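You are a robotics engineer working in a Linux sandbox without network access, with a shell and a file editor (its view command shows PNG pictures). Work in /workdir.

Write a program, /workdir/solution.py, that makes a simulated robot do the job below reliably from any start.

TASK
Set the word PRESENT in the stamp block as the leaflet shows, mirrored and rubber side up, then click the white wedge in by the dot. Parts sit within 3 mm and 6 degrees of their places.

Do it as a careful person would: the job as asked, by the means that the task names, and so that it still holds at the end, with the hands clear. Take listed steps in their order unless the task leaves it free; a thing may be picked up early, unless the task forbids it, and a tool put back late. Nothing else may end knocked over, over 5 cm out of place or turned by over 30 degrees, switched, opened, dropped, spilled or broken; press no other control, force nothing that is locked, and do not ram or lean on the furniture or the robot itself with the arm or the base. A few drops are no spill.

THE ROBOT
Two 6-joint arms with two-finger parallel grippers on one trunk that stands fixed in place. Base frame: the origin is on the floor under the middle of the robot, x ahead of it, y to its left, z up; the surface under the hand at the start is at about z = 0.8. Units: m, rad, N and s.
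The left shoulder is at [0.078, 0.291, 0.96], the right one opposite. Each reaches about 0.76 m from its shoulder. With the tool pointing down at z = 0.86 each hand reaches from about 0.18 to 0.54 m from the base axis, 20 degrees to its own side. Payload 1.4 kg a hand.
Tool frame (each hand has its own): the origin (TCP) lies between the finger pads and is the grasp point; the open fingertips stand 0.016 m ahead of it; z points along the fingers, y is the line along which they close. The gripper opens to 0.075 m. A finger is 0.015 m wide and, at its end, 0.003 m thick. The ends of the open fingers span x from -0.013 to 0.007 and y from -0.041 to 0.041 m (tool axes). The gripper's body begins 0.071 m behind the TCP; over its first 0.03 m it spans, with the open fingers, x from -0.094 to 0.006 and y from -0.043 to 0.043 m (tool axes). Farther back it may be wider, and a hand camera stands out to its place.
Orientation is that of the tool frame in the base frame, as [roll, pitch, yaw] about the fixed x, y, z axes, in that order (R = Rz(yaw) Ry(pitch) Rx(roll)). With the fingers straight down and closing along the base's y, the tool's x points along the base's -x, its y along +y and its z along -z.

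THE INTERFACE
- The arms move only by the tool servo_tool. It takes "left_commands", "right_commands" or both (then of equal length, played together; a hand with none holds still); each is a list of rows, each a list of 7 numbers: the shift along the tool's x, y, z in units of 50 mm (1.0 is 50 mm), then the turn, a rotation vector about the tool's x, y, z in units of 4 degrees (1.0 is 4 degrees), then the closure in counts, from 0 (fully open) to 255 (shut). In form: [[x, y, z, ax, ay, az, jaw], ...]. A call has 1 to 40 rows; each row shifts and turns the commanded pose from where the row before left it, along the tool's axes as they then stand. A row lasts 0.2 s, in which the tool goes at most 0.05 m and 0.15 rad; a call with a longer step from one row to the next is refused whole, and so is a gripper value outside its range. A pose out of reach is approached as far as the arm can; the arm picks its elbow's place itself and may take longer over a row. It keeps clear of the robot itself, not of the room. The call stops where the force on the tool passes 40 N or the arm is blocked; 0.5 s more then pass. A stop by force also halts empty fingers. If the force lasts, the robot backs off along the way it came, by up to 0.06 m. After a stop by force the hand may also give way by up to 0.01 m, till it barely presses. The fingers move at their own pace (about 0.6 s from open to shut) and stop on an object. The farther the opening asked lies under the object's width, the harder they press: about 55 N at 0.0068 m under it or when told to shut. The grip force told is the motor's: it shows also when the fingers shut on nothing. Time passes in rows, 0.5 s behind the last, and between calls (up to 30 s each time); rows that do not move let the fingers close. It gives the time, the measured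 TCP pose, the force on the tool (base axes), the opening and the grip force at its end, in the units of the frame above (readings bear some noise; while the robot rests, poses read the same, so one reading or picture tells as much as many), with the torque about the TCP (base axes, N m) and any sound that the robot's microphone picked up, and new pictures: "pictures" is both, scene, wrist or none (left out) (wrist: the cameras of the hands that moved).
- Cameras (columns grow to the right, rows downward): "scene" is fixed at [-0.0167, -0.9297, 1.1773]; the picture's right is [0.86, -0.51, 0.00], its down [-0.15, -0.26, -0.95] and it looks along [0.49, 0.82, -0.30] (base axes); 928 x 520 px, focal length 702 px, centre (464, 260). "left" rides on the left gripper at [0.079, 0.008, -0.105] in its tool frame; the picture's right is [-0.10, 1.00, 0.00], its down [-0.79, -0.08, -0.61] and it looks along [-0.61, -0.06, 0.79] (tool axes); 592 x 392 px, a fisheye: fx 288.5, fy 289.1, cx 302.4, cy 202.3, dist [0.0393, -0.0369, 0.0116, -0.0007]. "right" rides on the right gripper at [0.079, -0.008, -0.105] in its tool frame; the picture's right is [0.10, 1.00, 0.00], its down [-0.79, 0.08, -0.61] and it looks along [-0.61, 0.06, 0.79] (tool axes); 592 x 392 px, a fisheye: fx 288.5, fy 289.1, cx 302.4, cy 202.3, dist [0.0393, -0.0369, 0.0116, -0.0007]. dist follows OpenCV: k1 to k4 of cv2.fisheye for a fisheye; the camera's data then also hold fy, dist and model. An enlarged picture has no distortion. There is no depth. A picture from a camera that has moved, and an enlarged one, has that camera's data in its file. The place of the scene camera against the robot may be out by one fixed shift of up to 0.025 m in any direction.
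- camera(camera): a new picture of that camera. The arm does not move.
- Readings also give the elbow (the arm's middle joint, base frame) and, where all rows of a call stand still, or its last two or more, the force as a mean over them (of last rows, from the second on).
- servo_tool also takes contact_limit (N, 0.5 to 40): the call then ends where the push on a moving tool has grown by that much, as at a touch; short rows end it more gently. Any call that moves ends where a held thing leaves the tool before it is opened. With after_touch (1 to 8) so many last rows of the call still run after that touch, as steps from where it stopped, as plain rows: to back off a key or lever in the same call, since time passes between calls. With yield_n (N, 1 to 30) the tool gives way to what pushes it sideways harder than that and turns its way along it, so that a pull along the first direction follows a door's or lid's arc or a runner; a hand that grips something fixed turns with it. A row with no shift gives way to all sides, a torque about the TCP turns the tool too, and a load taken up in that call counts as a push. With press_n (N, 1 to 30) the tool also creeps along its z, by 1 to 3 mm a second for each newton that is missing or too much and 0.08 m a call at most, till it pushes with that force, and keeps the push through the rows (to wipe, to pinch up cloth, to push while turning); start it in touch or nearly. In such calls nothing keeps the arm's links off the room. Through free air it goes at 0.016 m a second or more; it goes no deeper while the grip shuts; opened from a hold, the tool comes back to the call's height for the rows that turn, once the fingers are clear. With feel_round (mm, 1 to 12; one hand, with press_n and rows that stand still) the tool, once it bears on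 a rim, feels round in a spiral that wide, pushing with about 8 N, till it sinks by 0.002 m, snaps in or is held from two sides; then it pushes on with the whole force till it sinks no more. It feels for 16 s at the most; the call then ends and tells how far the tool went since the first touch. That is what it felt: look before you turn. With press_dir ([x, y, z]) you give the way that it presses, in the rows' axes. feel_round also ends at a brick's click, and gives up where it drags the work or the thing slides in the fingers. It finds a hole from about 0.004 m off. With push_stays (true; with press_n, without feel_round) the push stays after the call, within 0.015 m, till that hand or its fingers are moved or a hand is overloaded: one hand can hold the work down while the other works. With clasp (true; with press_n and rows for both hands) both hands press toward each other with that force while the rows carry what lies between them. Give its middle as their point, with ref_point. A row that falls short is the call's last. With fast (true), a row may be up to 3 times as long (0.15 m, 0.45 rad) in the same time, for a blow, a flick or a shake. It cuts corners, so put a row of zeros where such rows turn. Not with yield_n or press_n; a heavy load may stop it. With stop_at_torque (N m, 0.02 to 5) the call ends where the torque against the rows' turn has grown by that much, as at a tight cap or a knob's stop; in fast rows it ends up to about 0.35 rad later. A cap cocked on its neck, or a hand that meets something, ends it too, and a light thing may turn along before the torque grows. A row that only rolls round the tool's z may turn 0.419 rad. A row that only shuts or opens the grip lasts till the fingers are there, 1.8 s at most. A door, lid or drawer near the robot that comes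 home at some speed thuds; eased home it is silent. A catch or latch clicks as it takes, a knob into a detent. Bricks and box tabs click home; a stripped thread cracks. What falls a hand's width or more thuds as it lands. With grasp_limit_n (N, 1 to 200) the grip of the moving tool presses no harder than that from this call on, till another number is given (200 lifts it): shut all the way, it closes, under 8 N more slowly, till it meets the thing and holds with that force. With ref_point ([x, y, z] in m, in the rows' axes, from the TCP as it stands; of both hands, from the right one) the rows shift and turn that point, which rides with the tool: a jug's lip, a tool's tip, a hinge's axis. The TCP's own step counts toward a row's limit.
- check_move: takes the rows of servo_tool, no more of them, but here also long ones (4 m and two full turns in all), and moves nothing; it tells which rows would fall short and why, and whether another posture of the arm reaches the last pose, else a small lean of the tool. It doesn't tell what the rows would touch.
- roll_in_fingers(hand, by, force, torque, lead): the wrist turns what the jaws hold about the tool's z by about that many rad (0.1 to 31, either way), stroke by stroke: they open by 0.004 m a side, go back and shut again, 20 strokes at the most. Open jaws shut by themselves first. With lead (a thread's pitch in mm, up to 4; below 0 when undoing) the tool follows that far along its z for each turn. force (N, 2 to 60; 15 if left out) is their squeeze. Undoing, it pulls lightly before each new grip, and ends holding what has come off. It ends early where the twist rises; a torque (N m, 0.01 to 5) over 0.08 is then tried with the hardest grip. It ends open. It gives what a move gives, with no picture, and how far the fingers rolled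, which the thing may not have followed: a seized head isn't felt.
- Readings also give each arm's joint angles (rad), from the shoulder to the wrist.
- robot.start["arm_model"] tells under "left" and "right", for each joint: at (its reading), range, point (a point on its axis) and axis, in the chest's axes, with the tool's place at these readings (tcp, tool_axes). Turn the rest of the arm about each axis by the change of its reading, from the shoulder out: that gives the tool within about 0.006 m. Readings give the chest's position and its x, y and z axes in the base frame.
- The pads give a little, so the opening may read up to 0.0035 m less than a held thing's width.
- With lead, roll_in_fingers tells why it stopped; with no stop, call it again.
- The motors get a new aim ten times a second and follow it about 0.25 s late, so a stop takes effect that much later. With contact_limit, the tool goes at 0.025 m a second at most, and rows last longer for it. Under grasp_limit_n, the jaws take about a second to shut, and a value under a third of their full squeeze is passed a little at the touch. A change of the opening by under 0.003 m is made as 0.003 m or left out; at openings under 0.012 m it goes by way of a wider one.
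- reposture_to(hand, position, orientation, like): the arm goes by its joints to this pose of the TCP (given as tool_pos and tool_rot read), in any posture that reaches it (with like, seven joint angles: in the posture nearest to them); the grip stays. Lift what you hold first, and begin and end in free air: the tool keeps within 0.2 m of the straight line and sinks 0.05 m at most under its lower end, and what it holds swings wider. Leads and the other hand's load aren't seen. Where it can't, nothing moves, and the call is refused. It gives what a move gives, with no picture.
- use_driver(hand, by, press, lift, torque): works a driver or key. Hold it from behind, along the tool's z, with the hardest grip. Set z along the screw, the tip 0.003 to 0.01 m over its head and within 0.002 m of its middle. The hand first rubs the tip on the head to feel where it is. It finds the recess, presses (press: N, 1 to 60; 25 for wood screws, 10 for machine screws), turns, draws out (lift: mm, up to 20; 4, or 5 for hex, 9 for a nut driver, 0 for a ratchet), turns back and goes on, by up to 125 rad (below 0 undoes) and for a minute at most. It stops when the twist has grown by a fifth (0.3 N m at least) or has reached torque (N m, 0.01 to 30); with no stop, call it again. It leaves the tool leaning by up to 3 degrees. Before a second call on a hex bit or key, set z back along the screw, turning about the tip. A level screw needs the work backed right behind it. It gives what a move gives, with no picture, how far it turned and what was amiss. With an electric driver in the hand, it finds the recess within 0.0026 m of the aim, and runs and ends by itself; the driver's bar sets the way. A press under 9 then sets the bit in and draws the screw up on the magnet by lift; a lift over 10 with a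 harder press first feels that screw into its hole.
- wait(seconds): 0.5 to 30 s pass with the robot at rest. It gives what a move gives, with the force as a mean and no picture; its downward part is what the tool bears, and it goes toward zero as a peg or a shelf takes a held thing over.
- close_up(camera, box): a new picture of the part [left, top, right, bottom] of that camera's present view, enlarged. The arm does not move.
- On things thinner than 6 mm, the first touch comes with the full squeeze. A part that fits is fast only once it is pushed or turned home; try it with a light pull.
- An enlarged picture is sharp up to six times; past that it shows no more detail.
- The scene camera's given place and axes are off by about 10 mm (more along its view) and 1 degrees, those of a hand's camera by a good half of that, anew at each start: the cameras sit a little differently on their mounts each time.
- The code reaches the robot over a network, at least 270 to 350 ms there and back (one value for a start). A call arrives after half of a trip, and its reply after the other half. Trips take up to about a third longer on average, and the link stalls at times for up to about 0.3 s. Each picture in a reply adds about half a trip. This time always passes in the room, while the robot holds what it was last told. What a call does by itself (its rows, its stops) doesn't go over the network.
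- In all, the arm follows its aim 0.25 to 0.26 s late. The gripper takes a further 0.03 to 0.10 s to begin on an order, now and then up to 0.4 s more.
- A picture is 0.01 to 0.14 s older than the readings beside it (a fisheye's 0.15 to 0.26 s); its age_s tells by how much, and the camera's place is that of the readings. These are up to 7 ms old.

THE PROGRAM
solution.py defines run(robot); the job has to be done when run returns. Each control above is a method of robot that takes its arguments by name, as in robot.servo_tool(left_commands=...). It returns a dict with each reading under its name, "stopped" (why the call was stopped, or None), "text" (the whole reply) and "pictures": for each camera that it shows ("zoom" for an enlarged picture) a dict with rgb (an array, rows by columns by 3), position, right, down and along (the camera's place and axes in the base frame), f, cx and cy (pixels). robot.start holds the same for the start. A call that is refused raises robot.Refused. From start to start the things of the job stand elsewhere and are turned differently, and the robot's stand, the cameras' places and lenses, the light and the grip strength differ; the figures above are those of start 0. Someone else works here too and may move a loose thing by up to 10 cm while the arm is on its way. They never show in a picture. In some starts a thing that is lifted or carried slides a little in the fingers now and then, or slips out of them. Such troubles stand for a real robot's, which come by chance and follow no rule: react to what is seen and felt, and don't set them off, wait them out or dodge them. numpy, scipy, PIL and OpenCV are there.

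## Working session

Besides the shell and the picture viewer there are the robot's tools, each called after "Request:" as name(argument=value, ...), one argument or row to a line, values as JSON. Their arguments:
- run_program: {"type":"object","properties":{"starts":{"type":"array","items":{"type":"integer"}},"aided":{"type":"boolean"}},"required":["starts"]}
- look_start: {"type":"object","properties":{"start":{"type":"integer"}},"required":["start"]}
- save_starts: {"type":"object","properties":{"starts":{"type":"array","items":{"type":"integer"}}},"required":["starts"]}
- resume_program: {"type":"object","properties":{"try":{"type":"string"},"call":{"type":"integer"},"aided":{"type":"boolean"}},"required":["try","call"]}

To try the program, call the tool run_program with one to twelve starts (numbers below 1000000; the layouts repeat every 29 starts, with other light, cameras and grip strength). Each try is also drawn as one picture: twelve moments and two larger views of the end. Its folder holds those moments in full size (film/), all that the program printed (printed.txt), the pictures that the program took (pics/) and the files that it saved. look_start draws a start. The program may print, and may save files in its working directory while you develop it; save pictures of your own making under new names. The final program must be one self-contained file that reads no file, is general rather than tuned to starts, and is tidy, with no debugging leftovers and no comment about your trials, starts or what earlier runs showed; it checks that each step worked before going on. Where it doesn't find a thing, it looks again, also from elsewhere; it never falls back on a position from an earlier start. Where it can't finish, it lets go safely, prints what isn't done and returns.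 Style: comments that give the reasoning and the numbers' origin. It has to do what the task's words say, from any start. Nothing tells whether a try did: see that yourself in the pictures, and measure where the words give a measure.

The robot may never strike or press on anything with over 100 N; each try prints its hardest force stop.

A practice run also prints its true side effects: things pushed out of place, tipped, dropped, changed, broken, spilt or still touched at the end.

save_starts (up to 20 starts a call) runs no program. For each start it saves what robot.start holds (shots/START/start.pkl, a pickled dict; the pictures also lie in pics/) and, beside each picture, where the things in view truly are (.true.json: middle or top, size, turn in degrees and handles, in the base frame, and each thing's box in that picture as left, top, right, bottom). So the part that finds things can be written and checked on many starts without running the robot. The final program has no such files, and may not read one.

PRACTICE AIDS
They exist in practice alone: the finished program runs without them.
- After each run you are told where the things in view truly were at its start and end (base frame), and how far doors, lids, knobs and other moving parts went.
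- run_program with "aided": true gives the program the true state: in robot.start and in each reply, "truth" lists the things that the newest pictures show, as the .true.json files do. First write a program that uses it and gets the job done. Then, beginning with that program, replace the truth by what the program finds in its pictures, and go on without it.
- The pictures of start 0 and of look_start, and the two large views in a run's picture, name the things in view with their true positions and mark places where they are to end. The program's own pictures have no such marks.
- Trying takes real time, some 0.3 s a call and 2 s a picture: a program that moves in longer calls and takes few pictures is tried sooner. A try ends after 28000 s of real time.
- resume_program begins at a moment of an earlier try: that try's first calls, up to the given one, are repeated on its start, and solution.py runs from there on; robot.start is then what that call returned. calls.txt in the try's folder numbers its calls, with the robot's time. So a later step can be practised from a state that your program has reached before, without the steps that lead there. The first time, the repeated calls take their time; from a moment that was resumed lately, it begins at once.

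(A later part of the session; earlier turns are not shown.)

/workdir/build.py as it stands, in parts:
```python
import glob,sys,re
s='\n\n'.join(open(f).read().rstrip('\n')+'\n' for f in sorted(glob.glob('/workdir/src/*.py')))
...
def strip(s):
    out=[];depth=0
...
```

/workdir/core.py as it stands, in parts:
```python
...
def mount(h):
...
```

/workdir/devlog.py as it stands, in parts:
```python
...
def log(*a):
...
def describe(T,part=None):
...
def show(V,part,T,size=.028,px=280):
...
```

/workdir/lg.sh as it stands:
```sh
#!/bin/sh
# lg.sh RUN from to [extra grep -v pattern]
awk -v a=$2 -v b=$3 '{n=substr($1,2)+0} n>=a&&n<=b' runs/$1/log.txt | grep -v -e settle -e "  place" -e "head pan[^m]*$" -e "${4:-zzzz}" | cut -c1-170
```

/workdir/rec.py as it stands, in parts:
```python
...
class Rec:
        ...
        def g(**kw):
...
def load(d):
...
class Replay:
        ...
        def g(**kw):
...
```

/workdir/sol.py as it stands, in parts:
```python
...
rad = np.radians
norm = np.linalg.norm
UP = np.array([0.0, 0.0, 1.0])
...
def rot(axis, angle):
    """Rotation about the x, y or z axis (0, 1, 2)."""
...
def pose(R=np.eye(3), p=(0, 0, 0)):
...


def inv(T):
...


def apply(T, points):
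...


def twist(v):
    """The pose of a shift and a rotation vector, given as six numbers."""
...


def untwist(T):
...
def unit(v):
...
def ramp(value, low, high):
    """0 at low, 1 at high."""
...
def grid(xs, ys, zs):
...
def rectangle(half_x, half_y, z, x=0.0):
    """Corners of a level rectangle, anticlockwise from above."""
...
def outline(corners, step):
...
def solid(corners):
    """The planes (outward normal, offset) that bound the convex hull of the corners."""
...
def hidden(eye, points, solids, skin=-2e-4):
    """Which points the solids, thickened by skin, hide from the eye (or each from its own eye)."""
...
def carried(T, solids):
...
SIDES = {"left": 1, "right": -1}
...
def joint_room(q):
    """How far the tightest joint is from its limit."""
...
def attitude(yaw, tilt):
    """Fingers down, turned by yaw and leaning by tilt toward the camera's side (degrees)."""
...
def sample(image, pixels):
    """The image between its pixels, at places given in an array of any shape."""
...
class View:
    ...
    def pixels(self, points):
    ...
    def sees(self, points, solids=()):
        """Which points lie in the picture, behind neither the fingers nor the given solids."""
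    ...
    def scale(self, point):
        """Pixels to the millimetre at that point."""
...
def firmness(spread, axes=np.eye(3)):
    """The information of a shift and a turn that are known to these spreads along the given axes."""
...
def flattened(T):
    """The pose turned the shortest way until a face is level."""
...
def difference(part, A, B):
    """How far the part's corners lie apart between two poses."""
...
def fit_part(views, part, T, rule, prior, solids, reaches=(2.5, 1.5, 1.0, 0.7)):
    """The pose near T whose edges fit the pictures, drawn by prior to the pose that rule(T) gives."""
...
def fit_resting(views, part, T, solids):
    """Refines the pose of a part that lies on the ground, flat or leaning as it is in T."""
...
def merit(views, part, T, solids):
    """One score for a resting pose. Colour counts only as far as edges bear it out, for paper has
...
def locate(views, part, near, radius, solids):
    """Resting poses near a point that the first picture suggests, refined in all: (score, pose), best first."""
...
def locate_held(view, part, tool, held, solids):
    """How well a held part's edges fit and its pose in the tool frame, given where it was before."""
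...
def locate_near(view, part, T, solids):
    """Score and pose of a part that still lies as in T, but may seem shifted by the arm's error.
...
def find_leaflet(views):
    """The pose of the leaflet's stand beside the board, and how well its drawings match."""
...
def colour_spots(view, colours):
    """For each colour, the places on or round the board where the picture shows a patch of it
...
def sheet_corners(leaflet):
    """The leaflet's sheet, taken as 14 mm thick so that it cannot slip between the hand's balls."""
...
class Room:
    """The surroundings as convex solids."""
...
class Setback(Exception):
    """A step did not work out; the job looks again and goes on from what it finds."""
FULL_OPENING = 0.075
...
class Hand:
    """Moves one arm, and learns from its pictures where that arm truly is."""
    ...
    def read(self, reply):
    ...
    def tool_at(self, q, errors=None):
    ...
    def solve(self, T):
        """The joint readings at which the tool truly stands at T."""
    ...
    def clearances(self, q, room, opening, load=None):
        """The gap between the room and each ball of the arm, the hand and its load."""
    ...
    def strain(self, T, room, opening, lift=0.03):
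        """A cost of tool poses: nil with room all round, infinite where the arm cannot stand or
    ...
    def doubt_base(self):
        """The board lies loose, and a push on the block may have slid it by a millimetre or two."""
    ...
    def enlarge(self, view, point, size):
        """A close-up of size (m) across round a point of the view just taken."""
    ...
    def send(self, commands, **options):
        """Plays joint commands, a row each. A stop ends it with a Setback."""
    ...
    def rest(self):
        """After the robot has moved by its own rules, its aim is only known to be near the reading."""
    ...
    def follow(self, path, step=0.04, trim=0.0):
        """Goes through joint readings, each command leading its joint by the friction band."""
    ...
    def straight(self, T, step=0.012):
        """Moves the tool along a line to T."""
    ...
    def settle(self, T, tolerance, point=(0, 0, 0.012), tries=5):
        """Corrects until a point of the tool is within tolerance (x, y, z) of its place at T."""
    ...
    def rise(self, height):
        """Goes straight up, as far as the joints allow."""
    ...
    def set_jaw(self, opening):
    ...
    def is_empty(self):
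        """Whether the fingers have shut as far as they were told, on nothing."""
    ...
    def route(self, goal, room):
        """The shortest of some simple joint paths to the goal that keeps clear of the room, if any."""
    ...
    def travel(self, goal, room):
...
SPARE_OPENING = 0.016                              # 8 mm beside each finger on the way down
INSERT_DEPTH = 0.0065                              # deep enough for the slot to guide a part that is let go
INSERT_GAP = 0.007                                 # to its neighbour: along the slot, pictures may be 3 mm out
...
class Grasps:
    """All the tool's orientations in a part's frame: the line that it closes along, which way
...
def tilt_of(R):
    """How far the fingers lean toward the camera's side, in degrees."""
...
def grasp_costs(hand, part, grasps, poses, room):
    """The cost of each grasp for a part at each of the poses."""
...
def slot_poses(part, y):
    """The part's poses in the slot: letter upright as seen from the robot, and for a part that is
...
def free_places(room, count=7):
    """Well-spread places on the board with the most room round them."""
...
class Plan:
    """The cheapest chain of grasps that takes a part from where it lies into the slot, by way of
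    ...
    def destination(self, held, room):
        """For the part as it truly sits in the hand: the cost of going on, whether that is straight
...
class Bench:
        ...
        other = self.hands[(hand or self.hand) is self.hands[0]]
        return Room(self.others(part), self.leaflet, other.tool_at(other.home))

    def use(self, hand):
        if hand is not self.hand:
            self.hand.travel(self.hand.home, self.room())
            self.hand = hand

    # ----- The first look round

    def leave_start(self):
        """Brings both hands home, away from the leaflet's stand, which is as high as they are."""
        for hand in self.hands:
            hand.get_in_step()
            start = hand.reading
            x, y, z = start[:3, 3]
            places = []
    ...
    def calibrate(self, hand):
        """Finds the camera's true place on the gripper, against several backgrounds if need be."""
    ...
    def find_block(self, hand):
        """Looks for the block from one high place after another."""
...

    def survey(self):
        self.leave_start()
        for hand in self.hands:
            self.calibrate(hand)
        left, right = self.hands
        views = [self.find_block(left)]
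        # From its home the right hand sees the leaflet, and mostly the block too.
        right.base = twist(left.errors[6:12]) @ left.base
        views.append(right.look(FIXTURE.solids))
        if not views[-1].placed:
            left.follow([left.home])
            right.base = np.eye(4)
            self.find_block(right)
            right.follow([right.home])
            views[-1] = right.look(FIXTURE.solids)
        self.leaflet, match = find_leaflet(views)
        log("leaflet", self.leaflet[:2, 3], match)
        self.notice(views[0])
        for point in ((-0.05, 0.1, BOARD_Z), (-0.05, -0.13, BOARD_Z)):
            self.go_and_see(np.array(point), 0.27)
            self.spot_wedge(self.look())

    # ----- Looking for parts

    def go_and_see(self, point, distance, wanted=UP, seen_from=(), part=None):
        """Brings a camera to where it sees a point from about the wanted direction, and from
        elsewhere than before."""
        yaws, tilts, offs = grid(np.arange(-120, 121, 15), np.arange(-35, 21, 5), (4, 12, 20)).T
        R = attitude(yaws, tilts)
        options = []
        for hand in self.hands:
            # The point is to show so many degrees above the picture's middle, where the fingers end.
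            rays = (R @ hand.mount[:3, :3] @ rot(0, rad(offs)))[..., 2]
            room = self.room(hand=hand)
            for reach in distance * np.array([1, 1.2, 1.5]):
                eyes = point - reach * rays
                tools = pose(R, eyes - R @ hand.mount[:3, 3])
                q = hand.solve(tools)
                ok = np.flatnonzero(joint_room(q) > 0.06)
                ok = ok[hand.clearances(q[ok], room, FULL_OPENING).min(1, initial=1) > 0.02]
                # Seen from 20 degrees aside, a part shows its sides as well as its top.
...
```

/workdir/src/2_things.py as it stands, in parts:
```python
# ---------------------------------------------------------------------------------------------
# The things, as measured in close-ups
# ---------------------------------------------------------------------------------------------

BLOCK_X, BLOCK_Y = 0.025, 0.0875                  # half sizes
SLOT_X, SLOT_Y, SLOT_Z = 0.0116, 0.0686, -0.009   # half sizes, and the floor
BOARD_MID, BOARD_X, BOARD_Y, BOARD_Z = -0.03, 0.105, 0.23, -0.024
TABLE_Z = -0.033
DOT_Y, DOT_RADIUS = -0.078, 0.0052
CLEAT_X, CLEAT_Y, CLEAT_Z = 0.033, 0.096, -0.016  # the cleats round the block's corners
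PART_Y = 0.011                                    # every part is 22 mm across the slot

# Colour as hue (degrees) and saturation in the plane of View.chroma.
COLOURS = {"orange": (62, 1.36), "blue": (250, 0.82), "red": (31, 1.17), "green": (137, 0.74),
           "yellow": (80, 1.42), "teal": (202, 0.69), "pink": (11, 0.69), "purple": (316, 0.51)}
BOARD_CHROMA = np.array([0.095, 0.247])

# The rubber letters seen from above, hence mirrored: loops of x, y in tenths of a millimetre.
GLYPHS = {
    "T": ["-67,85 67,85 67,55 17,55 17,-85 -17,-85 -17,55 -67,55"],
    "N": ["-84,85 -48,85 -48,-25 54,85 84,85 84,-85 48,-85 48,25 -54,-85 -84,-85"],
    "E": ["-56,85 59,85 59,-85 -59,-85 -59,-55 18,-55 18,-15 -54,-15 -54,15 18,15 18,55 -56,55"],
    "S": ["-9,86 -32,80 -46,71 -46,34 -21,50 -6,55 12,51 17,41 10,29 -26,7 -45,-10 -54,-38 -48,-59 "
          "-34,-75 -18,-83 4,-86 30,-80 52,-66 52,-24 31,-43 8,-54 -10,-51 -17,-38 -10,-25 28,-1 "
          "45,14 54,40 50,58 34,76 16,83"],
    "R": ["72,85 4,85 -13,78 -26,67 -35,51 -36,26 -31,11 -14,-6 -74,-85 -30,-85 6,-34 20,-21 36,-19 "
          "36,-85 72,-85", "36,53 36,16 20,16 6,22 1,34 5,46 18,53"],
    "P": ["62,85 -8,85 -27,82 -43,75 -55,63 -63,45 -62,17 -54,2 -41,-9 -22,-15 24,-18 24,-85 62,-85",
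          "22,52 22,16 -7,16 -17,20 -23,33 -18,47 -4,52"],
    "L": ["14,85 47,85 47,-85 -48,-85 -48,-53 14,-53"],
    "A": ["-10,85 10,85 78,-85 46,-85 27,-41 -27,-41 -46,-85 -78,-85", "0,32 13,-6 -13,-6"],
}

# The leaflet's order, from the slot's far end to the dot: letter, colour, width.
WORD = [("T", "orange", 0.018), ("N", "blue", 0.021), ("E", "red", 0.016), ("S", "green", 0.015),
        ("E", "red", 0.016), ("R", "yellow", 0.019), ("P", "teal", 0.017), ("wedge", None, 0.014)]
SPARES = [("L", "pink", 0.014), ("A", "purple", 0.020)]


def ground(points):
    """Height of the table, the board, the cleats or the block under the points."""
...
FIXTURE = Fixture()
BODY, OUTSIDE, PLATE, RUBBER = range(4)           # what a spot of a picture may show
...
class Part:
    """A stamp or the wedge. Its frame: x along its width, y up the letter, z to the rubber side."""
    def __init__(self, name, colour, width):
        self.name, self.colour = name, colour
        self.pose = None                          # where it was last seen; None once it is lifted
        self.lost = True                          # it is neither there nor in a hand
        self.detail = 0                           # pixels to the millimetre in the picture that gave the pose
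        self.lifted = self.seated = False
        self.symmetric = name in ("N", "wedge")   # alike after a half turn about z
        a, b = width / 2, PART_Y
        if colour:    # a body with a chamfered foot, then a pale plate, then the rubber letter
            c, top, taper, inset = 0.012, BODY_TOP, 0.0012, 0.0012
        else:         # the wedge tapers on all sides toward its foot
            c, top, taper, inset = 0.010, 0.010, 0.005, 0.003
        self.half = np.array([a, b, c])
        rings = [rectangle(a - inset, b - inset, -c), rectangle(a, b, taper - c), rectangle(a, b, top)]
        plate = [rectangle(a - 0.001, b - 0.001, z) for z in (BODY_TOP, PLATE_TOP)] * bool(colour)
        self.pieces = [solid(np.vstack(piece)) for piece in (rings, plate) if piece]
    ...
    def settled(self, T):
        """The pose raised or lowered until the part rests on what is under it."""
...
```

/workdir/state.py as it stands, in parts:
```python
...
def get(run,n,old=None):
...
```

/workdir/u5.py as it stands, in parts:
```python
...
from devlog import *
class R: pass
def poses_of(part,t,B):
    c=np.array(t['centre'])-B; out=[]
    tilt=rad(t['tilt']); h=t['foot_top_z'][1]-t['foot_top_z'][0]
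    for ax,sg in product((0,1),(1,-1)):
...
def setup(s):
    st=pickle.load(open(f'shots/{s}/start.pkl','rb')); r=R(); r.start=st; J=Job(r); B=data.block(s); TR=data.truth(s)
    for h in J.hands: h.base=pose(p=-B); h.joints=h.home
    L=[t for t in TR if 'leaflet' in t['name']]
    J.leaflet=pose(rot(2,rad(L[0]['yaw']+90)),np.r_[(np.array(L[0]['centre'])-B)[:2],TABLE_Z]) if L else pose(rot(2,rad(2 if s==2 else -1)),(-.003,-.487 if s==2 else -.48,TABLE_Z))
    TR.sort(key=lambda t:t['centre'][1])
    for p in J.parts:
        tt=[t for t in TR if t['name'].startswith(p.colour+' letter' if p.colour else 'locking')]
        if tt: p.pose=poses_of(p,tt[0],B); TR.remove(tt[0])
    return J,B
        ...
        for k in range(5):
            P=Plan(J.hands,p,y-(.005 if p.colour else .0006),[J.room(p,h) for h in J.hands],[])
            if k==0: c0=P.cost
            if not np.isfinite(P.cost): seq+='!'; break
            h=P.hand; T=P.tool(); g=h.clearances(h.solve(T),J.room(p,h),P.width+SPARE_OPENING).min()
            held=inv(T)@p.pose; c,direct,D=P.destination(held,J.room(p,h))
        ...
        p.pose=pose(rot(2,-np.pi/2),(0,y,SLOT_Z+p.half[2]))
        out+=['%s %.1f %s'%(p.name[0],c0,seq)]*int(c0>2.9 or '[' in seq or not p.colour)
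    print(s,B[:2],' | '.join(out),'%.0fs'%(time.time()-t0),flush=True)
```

```bash
cd /workdir && sed -i '/self.lifted = self.seated = False/s/self.lifted = //' src/2_things.py && grep -h leaflet runs/010*/log.txt | cut -c1-80; python3 - <<'EOF'
s=open('/workdir/src/9_job.py').read()
i=s.index('    # ----- The first look round'); j=s.index('    def survey(self)')
first=s[i:j]
new='''# ---------------------------------------------------------------------------------------------
# Looking
# ---------------------------------------------------------------------------------------------

# Scores of merit(): in close-ups true poses get over 0.6 and false ones under 0.55; wide pictures
# show less, and what they suggest is always checked in a close-up before it is gripped.
SURE, LIKELY = 0.57, 0.48


class Bench:
    """What is known of the things on the table, and the looking that keeps it true."""

    def __init__(self, robot):
        self.hands = [Hand(robot, side) for side in SIDES]
        self.hand = self.hands[0]                  # the one at work; the other waits at home
        self.word = [Part(*entry) for entry in WORD]
        self.stamps, self.wedge = self.word[:-1], self.word[-1]
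        self.parts = self.word + [Part(*entry) for entry in SPARES]
        self.leaflet = None
        self.ruled_out = []                        # colours and places that proved to be no part

    def others(self, part=None):
        return [other for other in self.parts if other.pose is not None and other is not part]

    def solids(self, part=None):
        """What may hide this part: the block, the board, the leaflet and all other parts."""
        poses = [(other, other.pose) for other in self.others(part) if not other.lost]
        if self.hand.load and self.hand.load[0] is not part:
            poses.append((self.hand.load[0], self.hand.tool @ self.hand.load[1]))
        return FIXTURE.solids + [solid(sheet_corners(self.leaflet))] + [carried(T, [other.solid])[0] for other, T in poses]

    def room(self, part=None, hand=None):
        """All but this part. A lost one still counts where it was, in case it was only overlooked."""
        hand = hand or self.hand
        other = self.hands[hand is self.hands[0]]
        return Room(self.others(part), self.leaflet, hand.base, other.tool_at(other.home))

    def use(self, hand):
        if hand is not self.hand:
            self.hand.travel(self.hand.home, self.room())
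            self.hand = hand

'''+first+'''    def survey(self):
        """Finds the cameras' places, the block, the leaflet, and the parts that show at once."""
        self.leave_start()
        for hand in self.hands:
            self.calibrate(hand)
        left, right = self.hands
        views = [self.find_block(left)]
        # From its home the right hand sees the leaflet, and mostly the block too.
        right.base = twist(left.errors[6:12]) @ left.base
        views.append(right.look(FIXTURE.solids))
        if not views[-1].placed:
            left.follow([left.home])
            right.base = np.eye(4)
            self.find_block(right)
            right.follow([right.home])
            views[-1] = right.look(FIXTURE.solids)
        self.leaflet, match = find_leaflet(views)
        log("leaflet", self.leaflet[:2, 3], match)
        self.notice(views[0])
        for point in ((-0.05, 0.1, BOARD_Z), (-0.05, -0.13, BOARD_Z)):
            self.go_and_see(np.array(point), 0.27)
            self.examine(self.look())

    # ----- Looking for parts

    def go_and_see(self, point, distance, wanted=UP, seen_from=(), part=None):
        """Brings a camera to where it sees a point, or a part there, from about the wanted
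        direction, and from elsewhere than before."""
        yaws, tilts, offs = grid(np.arange(-120, 121, 15), np.arange(-35, 21, 5), (4, 12, 20)).T
        R = attitude(yaws, tilts)
        options = []
        for hand in self.hands:
            # The point is to show so many degrees above the picture's middle, where the fingers end.
            rays = (R @ hand.mount[:3, :3] @ rot(0, rad(offs)))[..., 2]
            room = self.room(hand=hand)
            for reach in distance * np.array([1, 1.2, 1.5]):
                eyes = point - reach * rays
                tools = pose(R, eyes - R @ hand.mount[:3, 3])
                q = hand.solve(tools)
                ok = np.flatnonzero(joint_room(q) > 0.06)
                ok = ok[hand.clearances(q[ok], room, FULL_OPENING).min(1, initial=1) > 0.02]
                # Seen from 20 degrees aside, a part shows its sides as well as its top.
                cost = ((np.arccos(-rays[ok] @ wanted) - rad(20)) / rad(20)) ** 2
                for eye in seen_from:
                    cost += 4 * ramp(norm(rays[ok] - unit(point - eye), axis=1), 0.6, 0.2)
                cost += 3 * hidden(point, eyes[ok], self.solids(part) if part else []) + 8 * hidden(point, eyes[ok], [room.sheet], 0.015)
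                block = apply(inv(tools[ok] @ hand.mount), grid([0], (-BLOCK_Y, 0, BLOCK_Y), [0]))
                slopes = block[..., :2] / block[..., 2:].clip(0.01)
                cost += 1 - ((np.abs(slopes[..., 0]) < 1.2) & (np.abs(slopes[..., 1] + 0.25) < 0.45)).mean(1)
                cost += 0.4 * norm(q[ok] - hand.joints, axis=1) + 0.7 * (hand is not self.hand) + 3 * (reach / distance - 1)
                options += [(c, hand, q[k]) for c, k in zip(cost, ok)]
        for _, hand, q in sorted(options, key=lambda option: option[0])[:48:4]:
            if hand.route(q, self.room(hand=hand), FULL_OPENING, 0.006):
                self.use(hand)
                hand.jaw = FULL_OPENING
                return hand.travel(q, self.room())
        raise Setback("no camera can be brought to see that place")

    def look(self):
        """A picture by the hand at work, from which all that is known is brought up to date."""
        view = self.hand.look(self.solids())
        if view.placed:
            self.notice(view)
        return view

    def notice(self, view):
        """Marks loose stamps that are no longer where they were as lost, and looks for the lost ones."""
        for part in self.others():
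            if part.lost or part.seated or not part.colour:
                continue
            solids, middle = self.solids(part), part.pose[:3, 3]
            if view.scale(middle) < 0.9 or view.sees(apply(part.pose, part.skin[::7]), solids).mean() < 0.6:
                continue
            likeness = view.likeness(sample(view.rgb, view.pixels(apply(part.pose, part.spots))), part.colour)
            if likeness[[BODY, RUBBER]].max(0).mean() < 0.06:
                log("  gone", part.name, middle)
                part.lost = True
            elif view.scale(middle) > 1.35 * part.detail:
                self.adopt([part], view, [middle])
        lost = [part for part in self.parts if part.lost and part.colour]
        spots = colour_spots(view, {part.colour for part in lost}) if lost else {}
        for part in lost:
            self.adopt([part], view, spots[part.colour])

    def is_open(self, part, place):
        """Whether a place is neither another part's nor ruled out for this one."""
        taken = [other.pose[:3, 3] for other in self.others(part) if not other.lost]
        taken += [spot for colour, spot in self.ruled_out if colour == part.colour]
        if self.hand.load:
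            taken.append((self.hand.tool @ self.hand.load[1])[:3, 3])
        on_block = (np.abs(place[:2]) < (BLOCK_X, BLOCK_Y)).all()
        return all(norm(place - spot) > 0.013 for spot in taken) and (part in self.word or not on_block)

    def adopt(self, parts, view, places, least=LIKELY):
        """Takes the best pose that any of these parts has near any of the places, if it is good enough."""
        found = [(*locate([view], part, place, 10, self.solids(part))[0], part)
                 for part, place in product(parts, places) if self.is_open(part, place)]
        found = [(score, T, part) for score, T, part in found if score > least and self.is_open(part, T[:3, 3])]
        if found:
            score, T, part = max(found, key=lambda entry: entry[0])
            part.pose, part.detail, part.lost = T, view.scale(T[:3, 3]), False
            log("  adopt", part.name, "%.2f" % score, describe(T, part))

    def examine(self, view, on_paper=False):
        """Checks in close-ups what might be a lost part. On the board the wedge shows as a pale
        patch, as does a stamp from straight above; on the white paper it shows by its edges alone."""
        colours = sorted({part.colour for part in self.parts if part.lost and part.colour}) + [None]
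        spots = colour_spots(view, colours)
        if on_paper:
            strip = outline(rectangle(BOARD_X + 0.022, BOARD_Y + 0.022, TABLE_Z + 0.008, BOARD_MID), 0.033)[:, :3]
            strip = strip[view.sees(strip, self.solids()) & (norm(strip - view.eye, axis=1) < 0.3)]
            found = sorted((locate([view], self.wedge, place, 24, self.solids())[0] for place in strip), key=lambda pair: -pair[0])
            log("  paper", [("%.2f" % score, (T[:2, 3] * 1e3).round()) for score, T in found[:4]])
            spots[None] = [*spots[None], *[T[:3, 3] for score, T in found if score > LIKELY and self.is_open(self.wedge, T[:3, 3])][:3]]
        for colour, places in spots.items():
            for place in places:
                parts = [part for part in self.parts if part.lost and colour in (None, part.colour) and self.is_open(part, place)]
                if parts:
                    self.adopt(parts, self.hand.enlarge(view, place, 0.075), [place], SURE)

    def search(self, part):
        """Looks where the part was last, then over the board and the table round it, until
        something like it turns up."""
        places = [(0.06, -0.13), (-0.1, -0.16), (0.06, 0.02), (-0.12, 0.0), (-0.1, 0.17), (0.04, 0.17), (0, -0.25)]
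        for distance in (0.23, 0.19, 0.3):
            for x, y in [part.pose[:2, 3]] + places if part.pose is not None else places:
                self.go_and_see(np.array([x, y, BOARD_Z]), distance)
                view = self.look()
                if part.lost:
                    self.examine(view, on_paper=part is self.wedge)
                if not part.lost:
                    return
            self.ruled_out.clear()
        raise Setback(f"the {part.name} was not found")

    def inspect(self, part):
        """Finds how a part lies, in close-ups from as many sides as it takes to be sure."""
        zooms = []
        for _ in range(9):
            if part.lost:
                zooms = []
                self.search(part)
            before = part.pose[:3, 3]
            wanted = unit(UP + 0.8 * part.pose[:3, 2] * bool(part.colour))
            self.go_and_see(before, 0.17, wanted, [zoom.eye for zoom in zooms], part)
            view = self.look()
            if norm(part.pose[:3, 3] - before) > 0.025:             # it has turned up elsewhere
                zooms = []
                continue
            zooms.insert(0, self.hand.enlarge(view, part.pose[:3, 3], 0.075))
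            solids = self.solids(part)
            found = locate(zooms, part, part.pose[:3, 3], 14, solids)
            for axis in range(3):                  # the same box, the other way round
                T = fit_resting(zooms, part, found[0][1] @ pose(rot(axis, np.pi)), solids)
                found.append((merit(zooms, part, T, solids), T))
            score, T = max(found, key=lambda pair: pair[0])
            rival = max((other for other, A in found if difference(part, A, T) > 0.005), default=0)
            log("inspect", part.name, self.hand.side, "%.2f rival %.2f" % (score, rival), describe(T, part), show(zooms[0], part, T))
            if score > SURE - 0.1:
                part.pose, part.detail, part.lost = T, zooms[0].scale(T[:3, 3]), False
            if score > SURE and (score - rival > 0.05 or len(zooms) == 3):
                return
            if score < SURE - 0.1 or len(zooms) == 3:
                self.ruled_out.append((part.colour, before))
                part.lost = True
        raise Setback(f"the {part.name} could not be made out")


# ---------------------------------------------------------------------------------------------
# The job
# ---------------------------------------------------------------------------------------------

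class Job(Bench):
    """Takes the parts to the slot, one after the other."""

    # ----- Taking and putting down

    def check_place(self, part):
        """Refines a part's pose from where the hand stands, just before it is gripped."""
        before = part.pose
        view, solids = self.look(), self.solids(part)
        if view.sees(apply(before, part.skin), solids).mean() < 0.5:
            log("check", part.name, "hidden")
            return                                 # hidden from here; the grip will tell
        zoom = self.hand.enlarge(view, before[:3, 3], 0.06)
        score, T = locate_near(zoom, part, before, solids)
        log("check", part.name, "%.2f" % score, "%.1f" % (difference(part, T, before) * 1e3), describe(T, part), show(zoom, part, T))
        if score < 0.52:
            raise Setback(f"the {part.name} is not as it was")
        part.pose, part.lost = T, False

    def check_load(self):
        """Finds how the held part sits in the fingers now. False if the picture does not tell."""
        hand = self.hand
        part, held = hand.load
        view = self.look()
        if hand.is_empty():
            raise Setback(f"the {part.name} has slipped out")
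        zoom = hand.enlarge(view, (hand.tool @ held)[:3, 3], 0.06)
        score, now = locate_held(zoom, part, hand.tool, held, self.solids(part))
        log("load", part.name, "%.2f" % score, ((now - held)[:3, 3] * 1e3).round(1), (untwist(now @ inv(held))[4] * 1e3).round(), describe(hand.tool @ now, part), show(zoom, part, hand.tool @ now))
        if score > 0.45:
            hand.load = (part, now)
        return score > 0.45

    def pick(self, part):
        """Takes the part with the first grasp of the best plan for it, and gives that plan."""
        plan = Plan(self.hands, part, self.entry_of(part), [self.room(part, hand) for hand in self.hands], part.tried)
        hand = plan.hand
        part.tried.append((hand, plan.tool()[:3, :3]))
        self.use(hand)
        hand.jaw = plan.width + SPARE_OPENING
        hand.travel(hand.solve(pose(p=plan.approach) @ plan.tool()), self.room())
        self.check_place(part)
        hand.straight(pose(p=0.75 * plan.approach) @ plan.tool())
        hand.straight(plan.tool())
        self.check_place(part)
        hand.settle(plan.tool(), 0.002)
        hand.set_jaw(plan.width - 0.009)           # the full squeeze
        log("grip", part.name, "%.1f of %.1f" % (hand.opening * 1e3, plan.width * 1e3), hand.reply[hand.side + "_grip_force"])
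        if not -0.0045 < hand.opening - plan.width < 0.002:
            raise Setback(f"the grip on the {part.name} missed")
        # The pads centre the part and turn its faces parallel to them.
        held = inv(hand.tool) @ part.pose
        squaring = twist(np.r_[0, 0, 0, np.cross(held[:3, :3] @ plan.turn[:, 1], (0, 1, 0)) * plan.square])
        hand.load, part.pose = (part, pose(squaring[:3, :3] @ held[:3, :3], held[:3, 3] * [1, 0, 1])), None
        hand.rise(0.03, self.room())
        self.check_load()
        part.tried.clear()
        return plan

    def release(self):
        """Notes that the held part now lies below the hand."""
        (part, held), self.hand.load = self.hand.load, None
        part.pose, part.detail = part.settled(flattened(self.hand.tool @ held)), 0
        return part

    def let_go(self):
        """Opens the fingers a little and draws them up."""
        hand = self.hand
        room = self.room(self.release() if hand.load else None)
        hand.set_jaw(hand.opening + 0.012)
        hand.rise(0.035, room)

    def carry(self, T):
        hand = self.hand
        hand.travel(hand.solve(T @ inv(hand.load[1])), self.room())

    def put_down(self, T):
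        hand = self.hand
        self.carry(pose(p=0.022 * UP) @ T)
        tool = T @ inv(hand.load[1])               # a slip in the fingers must not turn the hand
        self.check_load()
        part, held = hand.load
        tool = part.settled(tool @ held) @ inv(held)
        hand.straight(tool, free=False)
        hand.settle(tool, (0.005, 0.005, 0.002), free=False)
        self.let_go()

    def recover(self):
        """Frees the hand: what it still holds goes down where there is room."""
        hand = self.hand
        for attempt in range(6):
            try:
                if hand.load and hand.is_empty():
                    self.release().lost = True
                if not hand.load:
                    return self.let_go()
                hand.rise(0.025, self.room())
                self.check_load()
                (part, held), room = hand.load, self.room()
                tips = Rotation.from_rotvec(np.outer(rad([0, 90, -90]), hand.tool[:3, 1])).as_matrix()
                faces = np.array([flattened(pose(R) @ hand.tool @ held)[:3, :3] for R in tips])
                R = (rot(2, rad(np.arange(0, 360, 15)))[:, None] @ faces).reshape(-1, 1, 3, 3)
                poses = part.settled(pose(R, free_places(room)).reshape(-1, 4, 4))
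                costs = hand.strain(poses @ inv(held), room, hand.opening + 0.01) + poses[:, 2, 2] * -0.5
                return self.put_down(poses[np.argsort(costs)[3 * attempt]])
            except Setback as setback:
                log("RECOVER", setback)
        raise Setback("the hand could not be freed")

    # ----- The slot

    def place_of(self, part):
        """The y of a part's middle in the finished row."""
        widths = [2 * other.half[0] for other in self.word[:self.word.index(part)]]
        return SLOT_Y - sum(widths) - part.half[0]

    def entry_of(self, part):
        """The y at which a part goes in: a little short of the row, or midway in what is left."""
        end = min([SLOT_Y] + [other.pose[1, 3] - other.half[0] for other in self.stamps if other.seated])
        return end - part.half[0] - min(INSERT_GAP, (end + SLOT_Y) / 2 - part.half[0])

    def stands_in_row(self, part):
        """Whether the part stands in the slot the right way round, near enough for the next to
        push it home. The wedge need not be down yet."""
        x, y, z = part.pose[:3, 3]
        upright = min(difference(part, part.pose, pose(goal[:3, :3], part.pose[:3, 3])) for goal in slot_poses(part, 0))
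        return upright < 0.003 and abs(x) < 0.003 and abs(y - self.place_of(part)) < 0.005 and z < part.half[2] - 0.003

    def seat(self, part):
        """Notes that the part is in the row, and has pushed the earlier ones along."""
        part.seated, part.lost = True, False
        short = np.clip(self.place_of(part) - part.pose[1, 3] - 0.002, 0, None)
        for other in self.stamps[:self.word.index(part) + 1]:
            y = max(self.place_of(other) - short, -1 if other is part else other.pose[1, 3])
            other.pose = pose(rot(2, -np.pi / 2), (0, y, SLOT_Z + other.half[2]))

    def insert(self, goal):
        """Lowers the held part into the slot at goal, and slides a stamp up to the row."""
        hand, part = self.hand, self.hand.load[0]
        aside = np.zeros(3)

        def foot():
            return apply(hand.tool @ hand.load[1], [-part.half[2] * UP])[0]

        def move_foot(y, z, free):
            hand.straight(pose(goal[:3, :3], aside + (0, y, z + part.half[2])) @ inv(hand.load[1]), 0.006, free)

        def check():
            clear = self.check_load()
            q = hand.solve(goal @ inv(hand.load[1]))
            if not clear or joint_room(q) < 0 or hand.clearances(q, self.room(), hand.opening).min() < -0.003:
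                raise Setback(f"the {part.name} has slid too far in the fingers")

        entry = goal[1, 3]
        self.carry(pose(p=(INSERT_DEPTH + 0.024) * UP) @ goal)
        check()
        move_foot(entry, 0.019, True)              # lined up while still above the row's letters
        move_foot(entry, 0.005, bool(part.colour))
        # The slot's play and the foot's chamfer take in about 1.2 mm of error, and the arm scatters
        # by nearly as much. So it tries lightly, and lifts off again if the part stops on the rim.
        for attempt in range(10):
            if attempt % 3 == 0:
                check()
            move_foot(entry, -INSERT_DEPTH, False)
            if foot()[2] < -0.0025:
                check()
            log("down", ((foot() - (0, entry, 0)) * 1e3).round(1), (aside * 1e3).round(1), np.degrees(untwist(hand.tool @ hand.load[1] @ inv(goal))[3:]).round(1), hand.reply[hand.side + "_force"])
            if foot()[2] < -0.0025:
                break
            aside[:2] = (aside - 0.35 * (foot() - (0, entry, 0)))[:2].clip(-0.0025, 0.0025)
            move_foot(entry, max(foot()[2], 0) + 0.005, bool(part.colour))
        else:
            raise Setback(f"the {part.name} does not go into the slot")
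        aside[1] = 0
        for push in (0.004, 0.007, 0.01) * bool(part.colour):
            move_foot(self.place_of(part) + push, -INSERT_DEPTH, False)
            lag = self.place_of(part) + push - foot()[1]
            log("slid", push, "lag %.1f" % (lag * 1e3), hand.reply[hand.side + "_force"])
            if lag > 0.003:                        # more than in free air: it has met the row
                break
        y = min(foot()[1], self.place_of(part))
        self.let_go()
        part.pose, part.detail = pose(goal[:3, :3], (0, y, SLOT_Z + part.half[2])), np.inf
        for either in self.hands:
            either.doubt_base()

    def check_seat(self, part, view):
        """Whether a close-up from that view shows the part standing in the row as it was put."""
        zoom, solids = self.hand.enlarge(view, part.pose[:3, 3], 0.07), self.solids(part)
        starts = [pose(p=(0, shift, 0)) @ part.pose for shift in (0, -0.003, 0.003, -0.006, 0.006)]
        prior = firmness((0.001, 0.01, 0.0005 if part.colour else 0.003, 0.01, 0.01, 0.03))
        poses = [fit_part([zoom], part, start, lambda _: start, prior, solids) for start in starts]
        score, T = max(((merit([zoom], part, T, solids), T) for T in poses), key=lambda pair: pair[0])
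        rival = max((other for other, A in locate([zoom], part, T[:3, 3], 10, solids) if difference(part, A, T) > 0.006), default=0)
        log("seat", part.name, "%.2f rival %.2f" % (score, rival), describe(T, part), show(zoom, part, T))
        part.pose = T
        return score > max(SURE, rival) and self.stands_in_row(part)

    # ----- The steps. Each tells whether it is through, and is repeated until it is.

    def advance(self, part):
        """Brings the part one grasp nearer to its place in the row."""
        self.inspect(part)
        if not self.stands_in_row(part):
            plan = self.pick(part)
            cost, direct, T = plan.destination(self.hand.load[1], self.room())
            log("destination", "%.2f" % cost, direct, describe(T), "tilt %.0f" % tilt_of((T @ inv(self.hand.load[1]))[:3, :3]))
            if not np.isfinite(cost):
                raise Setback(f"the {part.name} sits badly in the fingers")
            if not direct:
                self.put_down(T)
                return False
            self.insert(T)
            if not self.check_seat(part, self.look()):
                return False
        self.seat(part)
        return True

    def take_out(self, part):
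        """Lays a stamp from the row back on the board."""
        part.seated = False
        self.inspect(part)
        if part.pose[2, 3] > CLEAT_Z + 0.012:
            self.pick(part)
            self.recover()
        return part.pose[2, 3] < CLEAT_Z + 0.012

    def set_stamps(self):
        """Sets the stamps in the leaflet's order and looks the row over. If one is amiss by then,
        those after it come out again."""
        for stamp in self.stamps:
            if not stamp.seated:
                self.persist(self.advance, stamp)
        self.go_and_see(np.zeros(3), 0.19)
        view = self.look()
        for stamp in [stamp for stamp in self.stamps if not self.check_seat(stamp, view)]:
            stamp.seated = False
            self.inspect(stamp)
            if not self.stands_in_row(stamp):
                for later in self.stamps[:self.stamps.index(stamp):-1]:
                    self.persist(self.take_out, later)
                return False
            stamp.seated = True
        return True

    def set_wedge(self):
        """Sets the wedge in, and presses on it with the shut fingertips until it clicks."""
        wedge = self.wedge
        wedge.seated = False
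        self.persist(self.advance, wedge)
        R = attitude(*grid(np.arange(-180, 180, 15), (0, -5, 5), [0]).T[:2])
        top = np.array([0, self.place_of(wedge) - 0.0015, SLOT_Z + 2 * wedge.half[2]])
        tools = pose(R, top - R @ [0, 0, 0.016])
        costs = np.array([hand.strain(tools, self.room(wedge, hand), 0.0) + 0.7 * (hand is not self.hand) + np.abs(tilt_of(R)) / 20
                          for hand in self.hands])
        which, best = np.unravel_index(costs.argmin(), costs.shape)
        hand, tool = self.hands[which], tools[best]
        log("press", costs.min(), hand.side, describe(tool))
        self.use(hand)
        hand.jaw = 0.0
        hand.travel(hand.solve(pose(p=0.025 * UP) @ tool), self.room())
        self.look()
        hand.straight(pose(p=0.008 * UP) @ tool)
        self.look()
        hand.settle(pose(p=0.008 * UP) @ tool, (0.002, 0.0015, 0.004))
        for force in (14, 22, 30):                 # push fits take 6 to 30 N
            hand.send([hand.command] * 12, press_n=force)
            log("pressed", force, apply(hand.tool, [[0, 0, 0.016]])[0] * 1e3, hand.reply[hand.side + "_force"], hand.reply.get("heard"))
            if hand.clicked:
                break
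        hand.rest()
        hand.rise(0.04, self.room())
        hand.set_jaw(0.04)
        return self.check_seat(wedge, self.look()) and any(hand.clicked for hand in self.hands)

    def persist(self, step, *arguments, tries=14):
        trouble = "it did not come out right"
        for _ in range(tries):
            try:
                if step(*arguments):
                    return
            except Setback as setback:
                log("SETBACK", setback)
                trouble = setback
                self.recover()
        raise Setback(trouble)


def run(robot):
    job = Job(robot)
    try:
        job.survey()
        job.persist(job.set_stamps, tries=3)
        job.persist(job.set_wedge, tries=3)
        print("PRESENT is set, and the wedge has clicked in.")
    except Setback as setback:
        missing = [stamp.name for stamp in job.stamps if not stamp.seated]
        print(f"Not done: {setback}. Not in place: {', '.join(missing + ['wedge'])}.")
    try:
        if job.leaflet is not None:
            job.hand.travel(job.hand.home, job.room())
    except Setback as setback:
        print(f"The hand stays where it is: {setback}.")
'''
open('/workdir/src/9_job.py','w').write(new)
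s=open('/workdir/src/2_things.py').read()
s=s.replace("        self.seated = False\n","        self.seated = False\n        self.tried = []                           # hands and tool orientations that failed to take it\n")
open('/workdir/src/2_things.py','w').write(s)
EOF
python3 build.py && cat > x6.py <<'EOF'
import state,sys,time
from sol import *
import sol
for run,n,name in (('010_start0',85,'N'),('010_start18',87,'N'),('010_start2',110,'N')):
    J=state.get(run,n); p=[p for p in J.word if p.name==name][0]
    print(run,J.hand.side,J.hand.tool[:3,3],J.hand.load and J.hand.load[0].name,p.pose is not None and p.pose[:3,3], J.leaflet[:2,3])
    h=J.hand
    for m in (.015,.006):
        t=time.time(); r=h.route(h.home,J.room(),h.opening,m); print(' home',m,r and [(h.tool_at(q)[:3,3]*1e3).round() for q in r],'%.1fs'%(time.time()-t))
    if p.pose is not None:
        t=time.time(); P=Plan(J.hands,p,J.entry_of(p),[J.room(p,h) for h in J.hands],[]); print('%.1fs'%(time.time()-t))
        h=P.hand
        for m in (.015,.006):
            r=h.route(h.solve(pose(p=P.approach)@P.tool()),J.room(hand=h),P.width+SPARE_OPENING,m); print(' go',m,r and [(h.tool_at(q)[:3,3]*1e3).round() for q in r])
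EOF
python3 x6.py
```

```text
[11 13] leaflet [-0.025 -0.5  ] 1.156080951224493
[11 13] leaflet [-0.022 -0.507] 1.2924645670817752
[11 14] leaflet [-0.028 -0.493] 1.3073867562454773
[11 14] leaflet [-0.012 -0.46 ] 1.1539932578289283
[11 12] leaflet [-0.007 -0.487] 1.0432484781513836
[11 17] leaflet [-0.052 -0.51 ] 1.2629081082176872
[11 17] leaflet [-0.055 -0.48 ] 1.1491593132198257
[11 12] leaflet [-0.018 -0.473] 1.1928774759860596
010_start0 right [ 0.015 -0.2    0.015] None [ 0.028 -0.245 -0.018] [-0.025 -0.5  ]
 home 0.015 [array([ -35., -180.,   35.]), array([-267., -331.,  203.]), array([-267., -371.,  198.])] 0.1s
 home 0.006 [array([ -35., -180.,   35.]), array([-267., -331.,  203.]), array([-267., -371.,  198.])] 0.1sTraceback (most recent call last):
  File "/workdir/x6.py", line 11, in <module>
    t=time.time(); P=Plan(J.hands,p,J.entry_of(p),[J.room(p,h) for h in J.hands],[]); print('%.1fs'%(time.time()-t))
                     ~~~~^^^^^^^^^^^^^^^^^^^^^^^^^^^^^^^^^^^^^^^^^^^^^^^^^^^^^^^^^^^
  File "/workdir/sol.py", line 1446, in __init__
    raise Setback(f"no grasp reaches the {part.name}")
sol.Setback: no grasp reaches the N
```

```bash
cd /workdir && python3 - <<'EOF'
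s=open('u5.py').read()
s=s.replace("if tt: p.pose=poses_of(p,tt[0],B); TR.remove(tt[0])","if tt: p.pose=poses_of(p,tt[0],B); p.lost=False; TR.remove(tt[0])")
s=s.replace("""            P=Plan(J.hands,p,y-(.005 if p.colour else .0006),[J.room(p,h) for h in J.hands],[])
            if k==0: c0=P.cost
            if not np.isfinite(P.cost): seq+='!'; break
""","""            try: P=Plan(J.hands,p,y-(.007 if p.colour else .0006),[J.room(p,h) for h in J.hands],[])
            except Setback: seq+='!'; c0=99; break
            if k==0: c0=float(LAST[0][2])
            if not P.hand.route(P.hand.solve(pose(p=P.approach)@P.tool()),J.room(hand=P.hand),P.width+SPARE_OPENING,.015): seq+='~'
            if abs(P.approach[0])+abs(P.approach[1])>.008: seq+='/'
""")
s=s.replace("class R: pass","class R: pass\nLAST=[0]\ndef _l(*a): LAST[0]=a\nsol.log=_l")
s=s.replace("or '[' in seq or not p.colour","or '[' in seq or '~' in seq or '/' in seq or not p.colour")
open('u5.py','w').write(s)
EOF
(python3 u5.py $(seq 0 14) > r4.txt 2>&1 &  python3 u5.py $(seq 15 28) > r9.txt 2>&1; wait); cat r4.txt r9.txt | cut -c1-220
```

```text
[0 0] plan T 2.14 right [ 0. -1.  0.] tilt 5 [ 0.  0. 30.]
Traceback (most recent call last):
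  File "/workdir/u5.py", line 35, in <module>
    if k==0: c0=float(LAST[0][2])
                      ~~~~~~~^^^
TypeError: 'int' object is not subscriptable
[0 0] plan T 0.14 left [0. 1. 0.] tilt 15 [ 0.  0. 30.]
Traceback (most recent call last):
  File "/workdir/u5.py", line 35, in <module>
    if k==0: c0=float(LAST[0][2])
                      ~~~~~~~^^^
TypeError: 'int' object is not subscriptable
```

```bash
cd /workdir && sed -i 's/^from sol import \*$/from sol import *\nimport sol as _S/; s/^sol.log=_l/_S.log=_l/' u5.py && (python3 u5.py $(seq 0 14) > r4.txt 2>&1 &  python3 u5.py $(seq 15 28) > r9.txt 2>&1; wait); cat r4.txt r9.txt | cut -c1-220
```

```text
0 [0.505 0.04 ] N 2.3 /r+14>+35l+15>+15 | S 5.1 r-15>-15l+54>-35l+20>+20 | w 2.4 r+50>-40 20s
1 [ 0.505 -0.06 ] N 0.7 /r+19>+19 | w 5.1 r+49>-35r+50>-39 12s
2 [ 0.505 -0.06 ] N 6.1 r[2]-35>-30l+55>-35r-24>-24 | w 6.8 r+49>-40r+55>-35 23s
3 [0.505 0.09 ] N 2.1 ~r+14>+14l+14>+14 | E 3.6 l-24>+55l+14>+14 | S 5.0 r[1]+45>+45l+55>-35 | w 7.8 l[1]+35>+35r-35>+55l+19>+19 26s
4 [ 0.455 -0.06 ] w 2.2 r[-0]+50>-40 9s
5 [ 0.455 -0.11 ] w 4.9 r+24>+24r+55>-35 13s
6 [ 0.555 -0.06 ] w 4.7 r+20>+20r+55>-35 14s
7 [ 0.555 -0.11 ] N 2.7 /r[1]-20>-20r+55>-34 | S 3.2 r+49>-40r-14>-14 | w 4.6 r+30>-5r+55>-35 19s
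8 [ 0.455 -0.01 ] N 2.1 /r+14>+14r+14>+14 | S 5.5 r+15>+15r-35>+55l+15>+15 | w 6.0 l+50>-39r+50>-40 22s
9 [0.505 0.04 ] w 5.0 r+20>+20r+50>-40 15s
10 [ 0.505 -0.01 ] S 5.3 r-25>-25l+55>-35r-35>-35 | w 2.0 r+50>-40 18s
11 [ 0.505 -0.01 ] E 3.2 r+14>+14l+24>+24 | w 4.8 r+30>+30r+50>-40 16s
12 [0.455 0.09 ] R 3.4 l-24>+55l+14>+14 | w 6.7 l+25>+25l-35>+55l+15>+15 18s
13 [ 0.455 -0.06 ] N 0.1 /r+14>+14 | w 4.7 r+15>+15r+55>-35r+10>+10 10s
14 [0.455 0.09 ] w 4.2 l+50>-40l+15>+15 6s
15 [0.455 0.09 ] N 3.4 r+40>-40l+14>+14 | S 2.2 /l+14>+14l+14>+14 | w 1.4 r+14>+14 15s
16 [ 0.505 -0.11 ] w 2.0 r+50>-40 9s
17 [ 0.505 -0.06 ] N 2.8 ~r+19>+40r-34>-34 | w 6.3 r+15>+40r+50>-39 13s
18 [0.505 0.04 ] N 5.2 rD+19>+19l+14>+14 | S 2.7 /r-24>-24l+19>+20 | R 3.2 l+14>+14l+24>+24 | w 5.2 r+30>+30r+50>-40r-35>-35 19s
19 [ 0.455 -0.01 ] N 4.1 r+15>+15l+55>-35 | w 2.0 r+50>-40 20s
20 [ 0.455 -0.01 ] N 4.5 r+15>+15r-34>+54r+15>+15 | S 5.8 r-30>-30r-35>+55l+15>+15 | w 4.7 r+20>+20r+55>-35 32s
21 [ 0.455 -0.01 ] E 5.0 r-15>-15r-35>+54l+14>+14 | w 4.2 r+45>-40r+10>+10 18s
22 [0.505 0.09 ] N 5.2 rD+29>+29l+14>+14 | E 3.8 l-29>+55l+15>+14 | w 7.1 /r+20>+20r-34>+55l+19>+20 18s
23 [ 0.555 -0.06 ] N 2.3 ~/r+5>+5r-29>-29 | w 2.0 r+50>-40 13s
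24 [ 0.505 -0.01 ] S 3.8 r[-0]+49>-40r+24>+24 | w 4.7 r-20>-20r+55>-35 19s
25 [ 0.505 -0.06 ] w 2.0 r+50>-40 16s
26 [0.505 0.04 ] N 2.1 ~/r+14>+14l+14>+14 | w 6.8 r+49>-35r+50>-39 13s
27 [ 0.505 -0.11 ] w 5.8 r+20>+20r+55>-35 11s
28 [0.505 0.09 ] w 7.1 r+20>+20r-34>+54l+20>+20 14s
```

```bash
cd /workdir && ./lg.sh 010_start0 78 100; cat > x7.py <<'EOF'
import state,sys,time,u5,sol
from sol import *
from devlog import describe
np.set_printoptions(precision=3,suppress=True)
J=state.get('010_start0',85); p=J.word[1]
K,B=u5.setup(0); print(K.leaflet,J.leaflet,describe(K.word[1].pose),describe(p.pose)); print(K.word[1].pose,p.pose)
for X in (J,K):
    p=X.word[1]; g=Grasps(p); h=X.hands[1]; c=grasp_costs(h,p,g,p.pose[None],X.room(p,h))[0]; o=np.argsort(c)[:8]
    print(np.isfinite(c).sum(),c[o],g.lines[o],tilt_of(p.pose[:3,:3]@g.turns[o]))
print([(q.name,q.pose[:3,3]) for q in J.others()])
EOF
python3 x7.py
```

```text
[80 110]   adopt T 0.62 (-0.2 58.1 3.0) yaw -89 tilt 0 ERR [-0.2 -0.9  1. ] dyaw 0 ttilt 0
[81 110] seat T 0.87 rival 0.76 (-0.5 58.7 3.0) yaw -89 tilt 0 ERR [-0.5 -0.3  1. ] dyaw -0 ttilt 0 
[85 122] inspect N right 0.84 rival 0.58 (28.3 -245.0 -17.7) yaw 42 tilt 22 ERR [-0.7  0.  -0.7] dyaw -1 ttilt 21 
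[85 122] plan N 5.28 right [-0.69   0.723 -0.   ] tilt 7
[85 122] SETBACK the right arm has no free way
[90 128] inspect N right 0.80 rival 0.58 (31.4 -241.0 -14.6) yaw -137 tilt 23 ERR [2.4 4.  2.4] dyaw 180 ttilt 21 
[90 128] plan N 6.67 right [ 0.69  -0.723 -0.   ] tilt 8
[90 128] SETBACK the right arm has no free way
[95 134] inspect N right 0.82 rival 0.58 (28.2 -244.9 -18.3) yaw 43 tilt 22 ERR [-0.8  0.1 -1.3] dyaw -0 ttilt 21 
[95 134] plan N 8.26 right [-0.69   0.723 -0.   ] tilt 7
[95 134] SETBACK the right arm has no free way
[100 141] inspect N right 0.78 rival 0.58 (38.7 -238.9 -15.6) yaw 43 tilt 23 ERR [9.7 6.1 1.4] dyaw -0 ttilt 21 
[100 141] plan N 4.42 right [-1.  0.  0.] tilt -14
[100 141] SETBACK the right arm has no free way
[[ 0.99   0.139  0.    -0.026]
 [-0.139  0.99   0.    -0.501]
 [ 0.     0.     1.    -0.033]
 [ 0.     0.     0.     1.   ]] [[ 0.993  0.118  0.    -0.025]
 [-0.118  0.993  0.    -0.5  ]
 [ 0.     0.     1.    -0.033]
 [ 0.     0.     0.     1.   ]] (29.0 -245.0 -16.0) yaw 43 tilt 21 (28.3 -245.0 -17.7) yaw 42 tilt 22
[[ 0.731 -0.637  0.244  0.029]
 [ 0.682  0.683 -0.262 -0.245]
 [ 0.     0.358  0.934 -0.016]
 [ 0.     0.     0.     1.   ]] [[ 0.712 -0.702 -0.004  0.028]
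 [ 0.649  0.661 -0.376 -0.245]
 [ 0.266  0.266  0.927 -0.018]
 [ 0.     0.     0.     1.   ]]
2 [1.68  1.824   inf   inf   inf   inf   inf   inf] [6 6 8 8 8 8 8 8] [  7.085   2.085 132.051 137.051 142.051 147.051 152.051 157.051]
24 [0.056 0.062 0.076 0.128 0.256 0.333 0.34  0.343] [0 0 0 0 0 0 0 0] [ 14.  19.  24.  29.  39.  49. -24.  44.]
[('T', array([0.   , 0.06 , 0.003])), ('N', array([ 0.028, -0.245, -0.018])), ('E', array([-0.097, -0.061, -0.012])), ('S', array([-0.094, -0.259, -0.022])), ('E', array([ 0.059,  0.177, -0.012])), ('R', array([-0.084,  0.05 , -0.012])), ('P', array([-0.034,  0.135, -0.012])), ('wedge', array([ 0.043, -0.122, -0.017])), ('L', array([-0.092,  0.001, -0.012]))]
```

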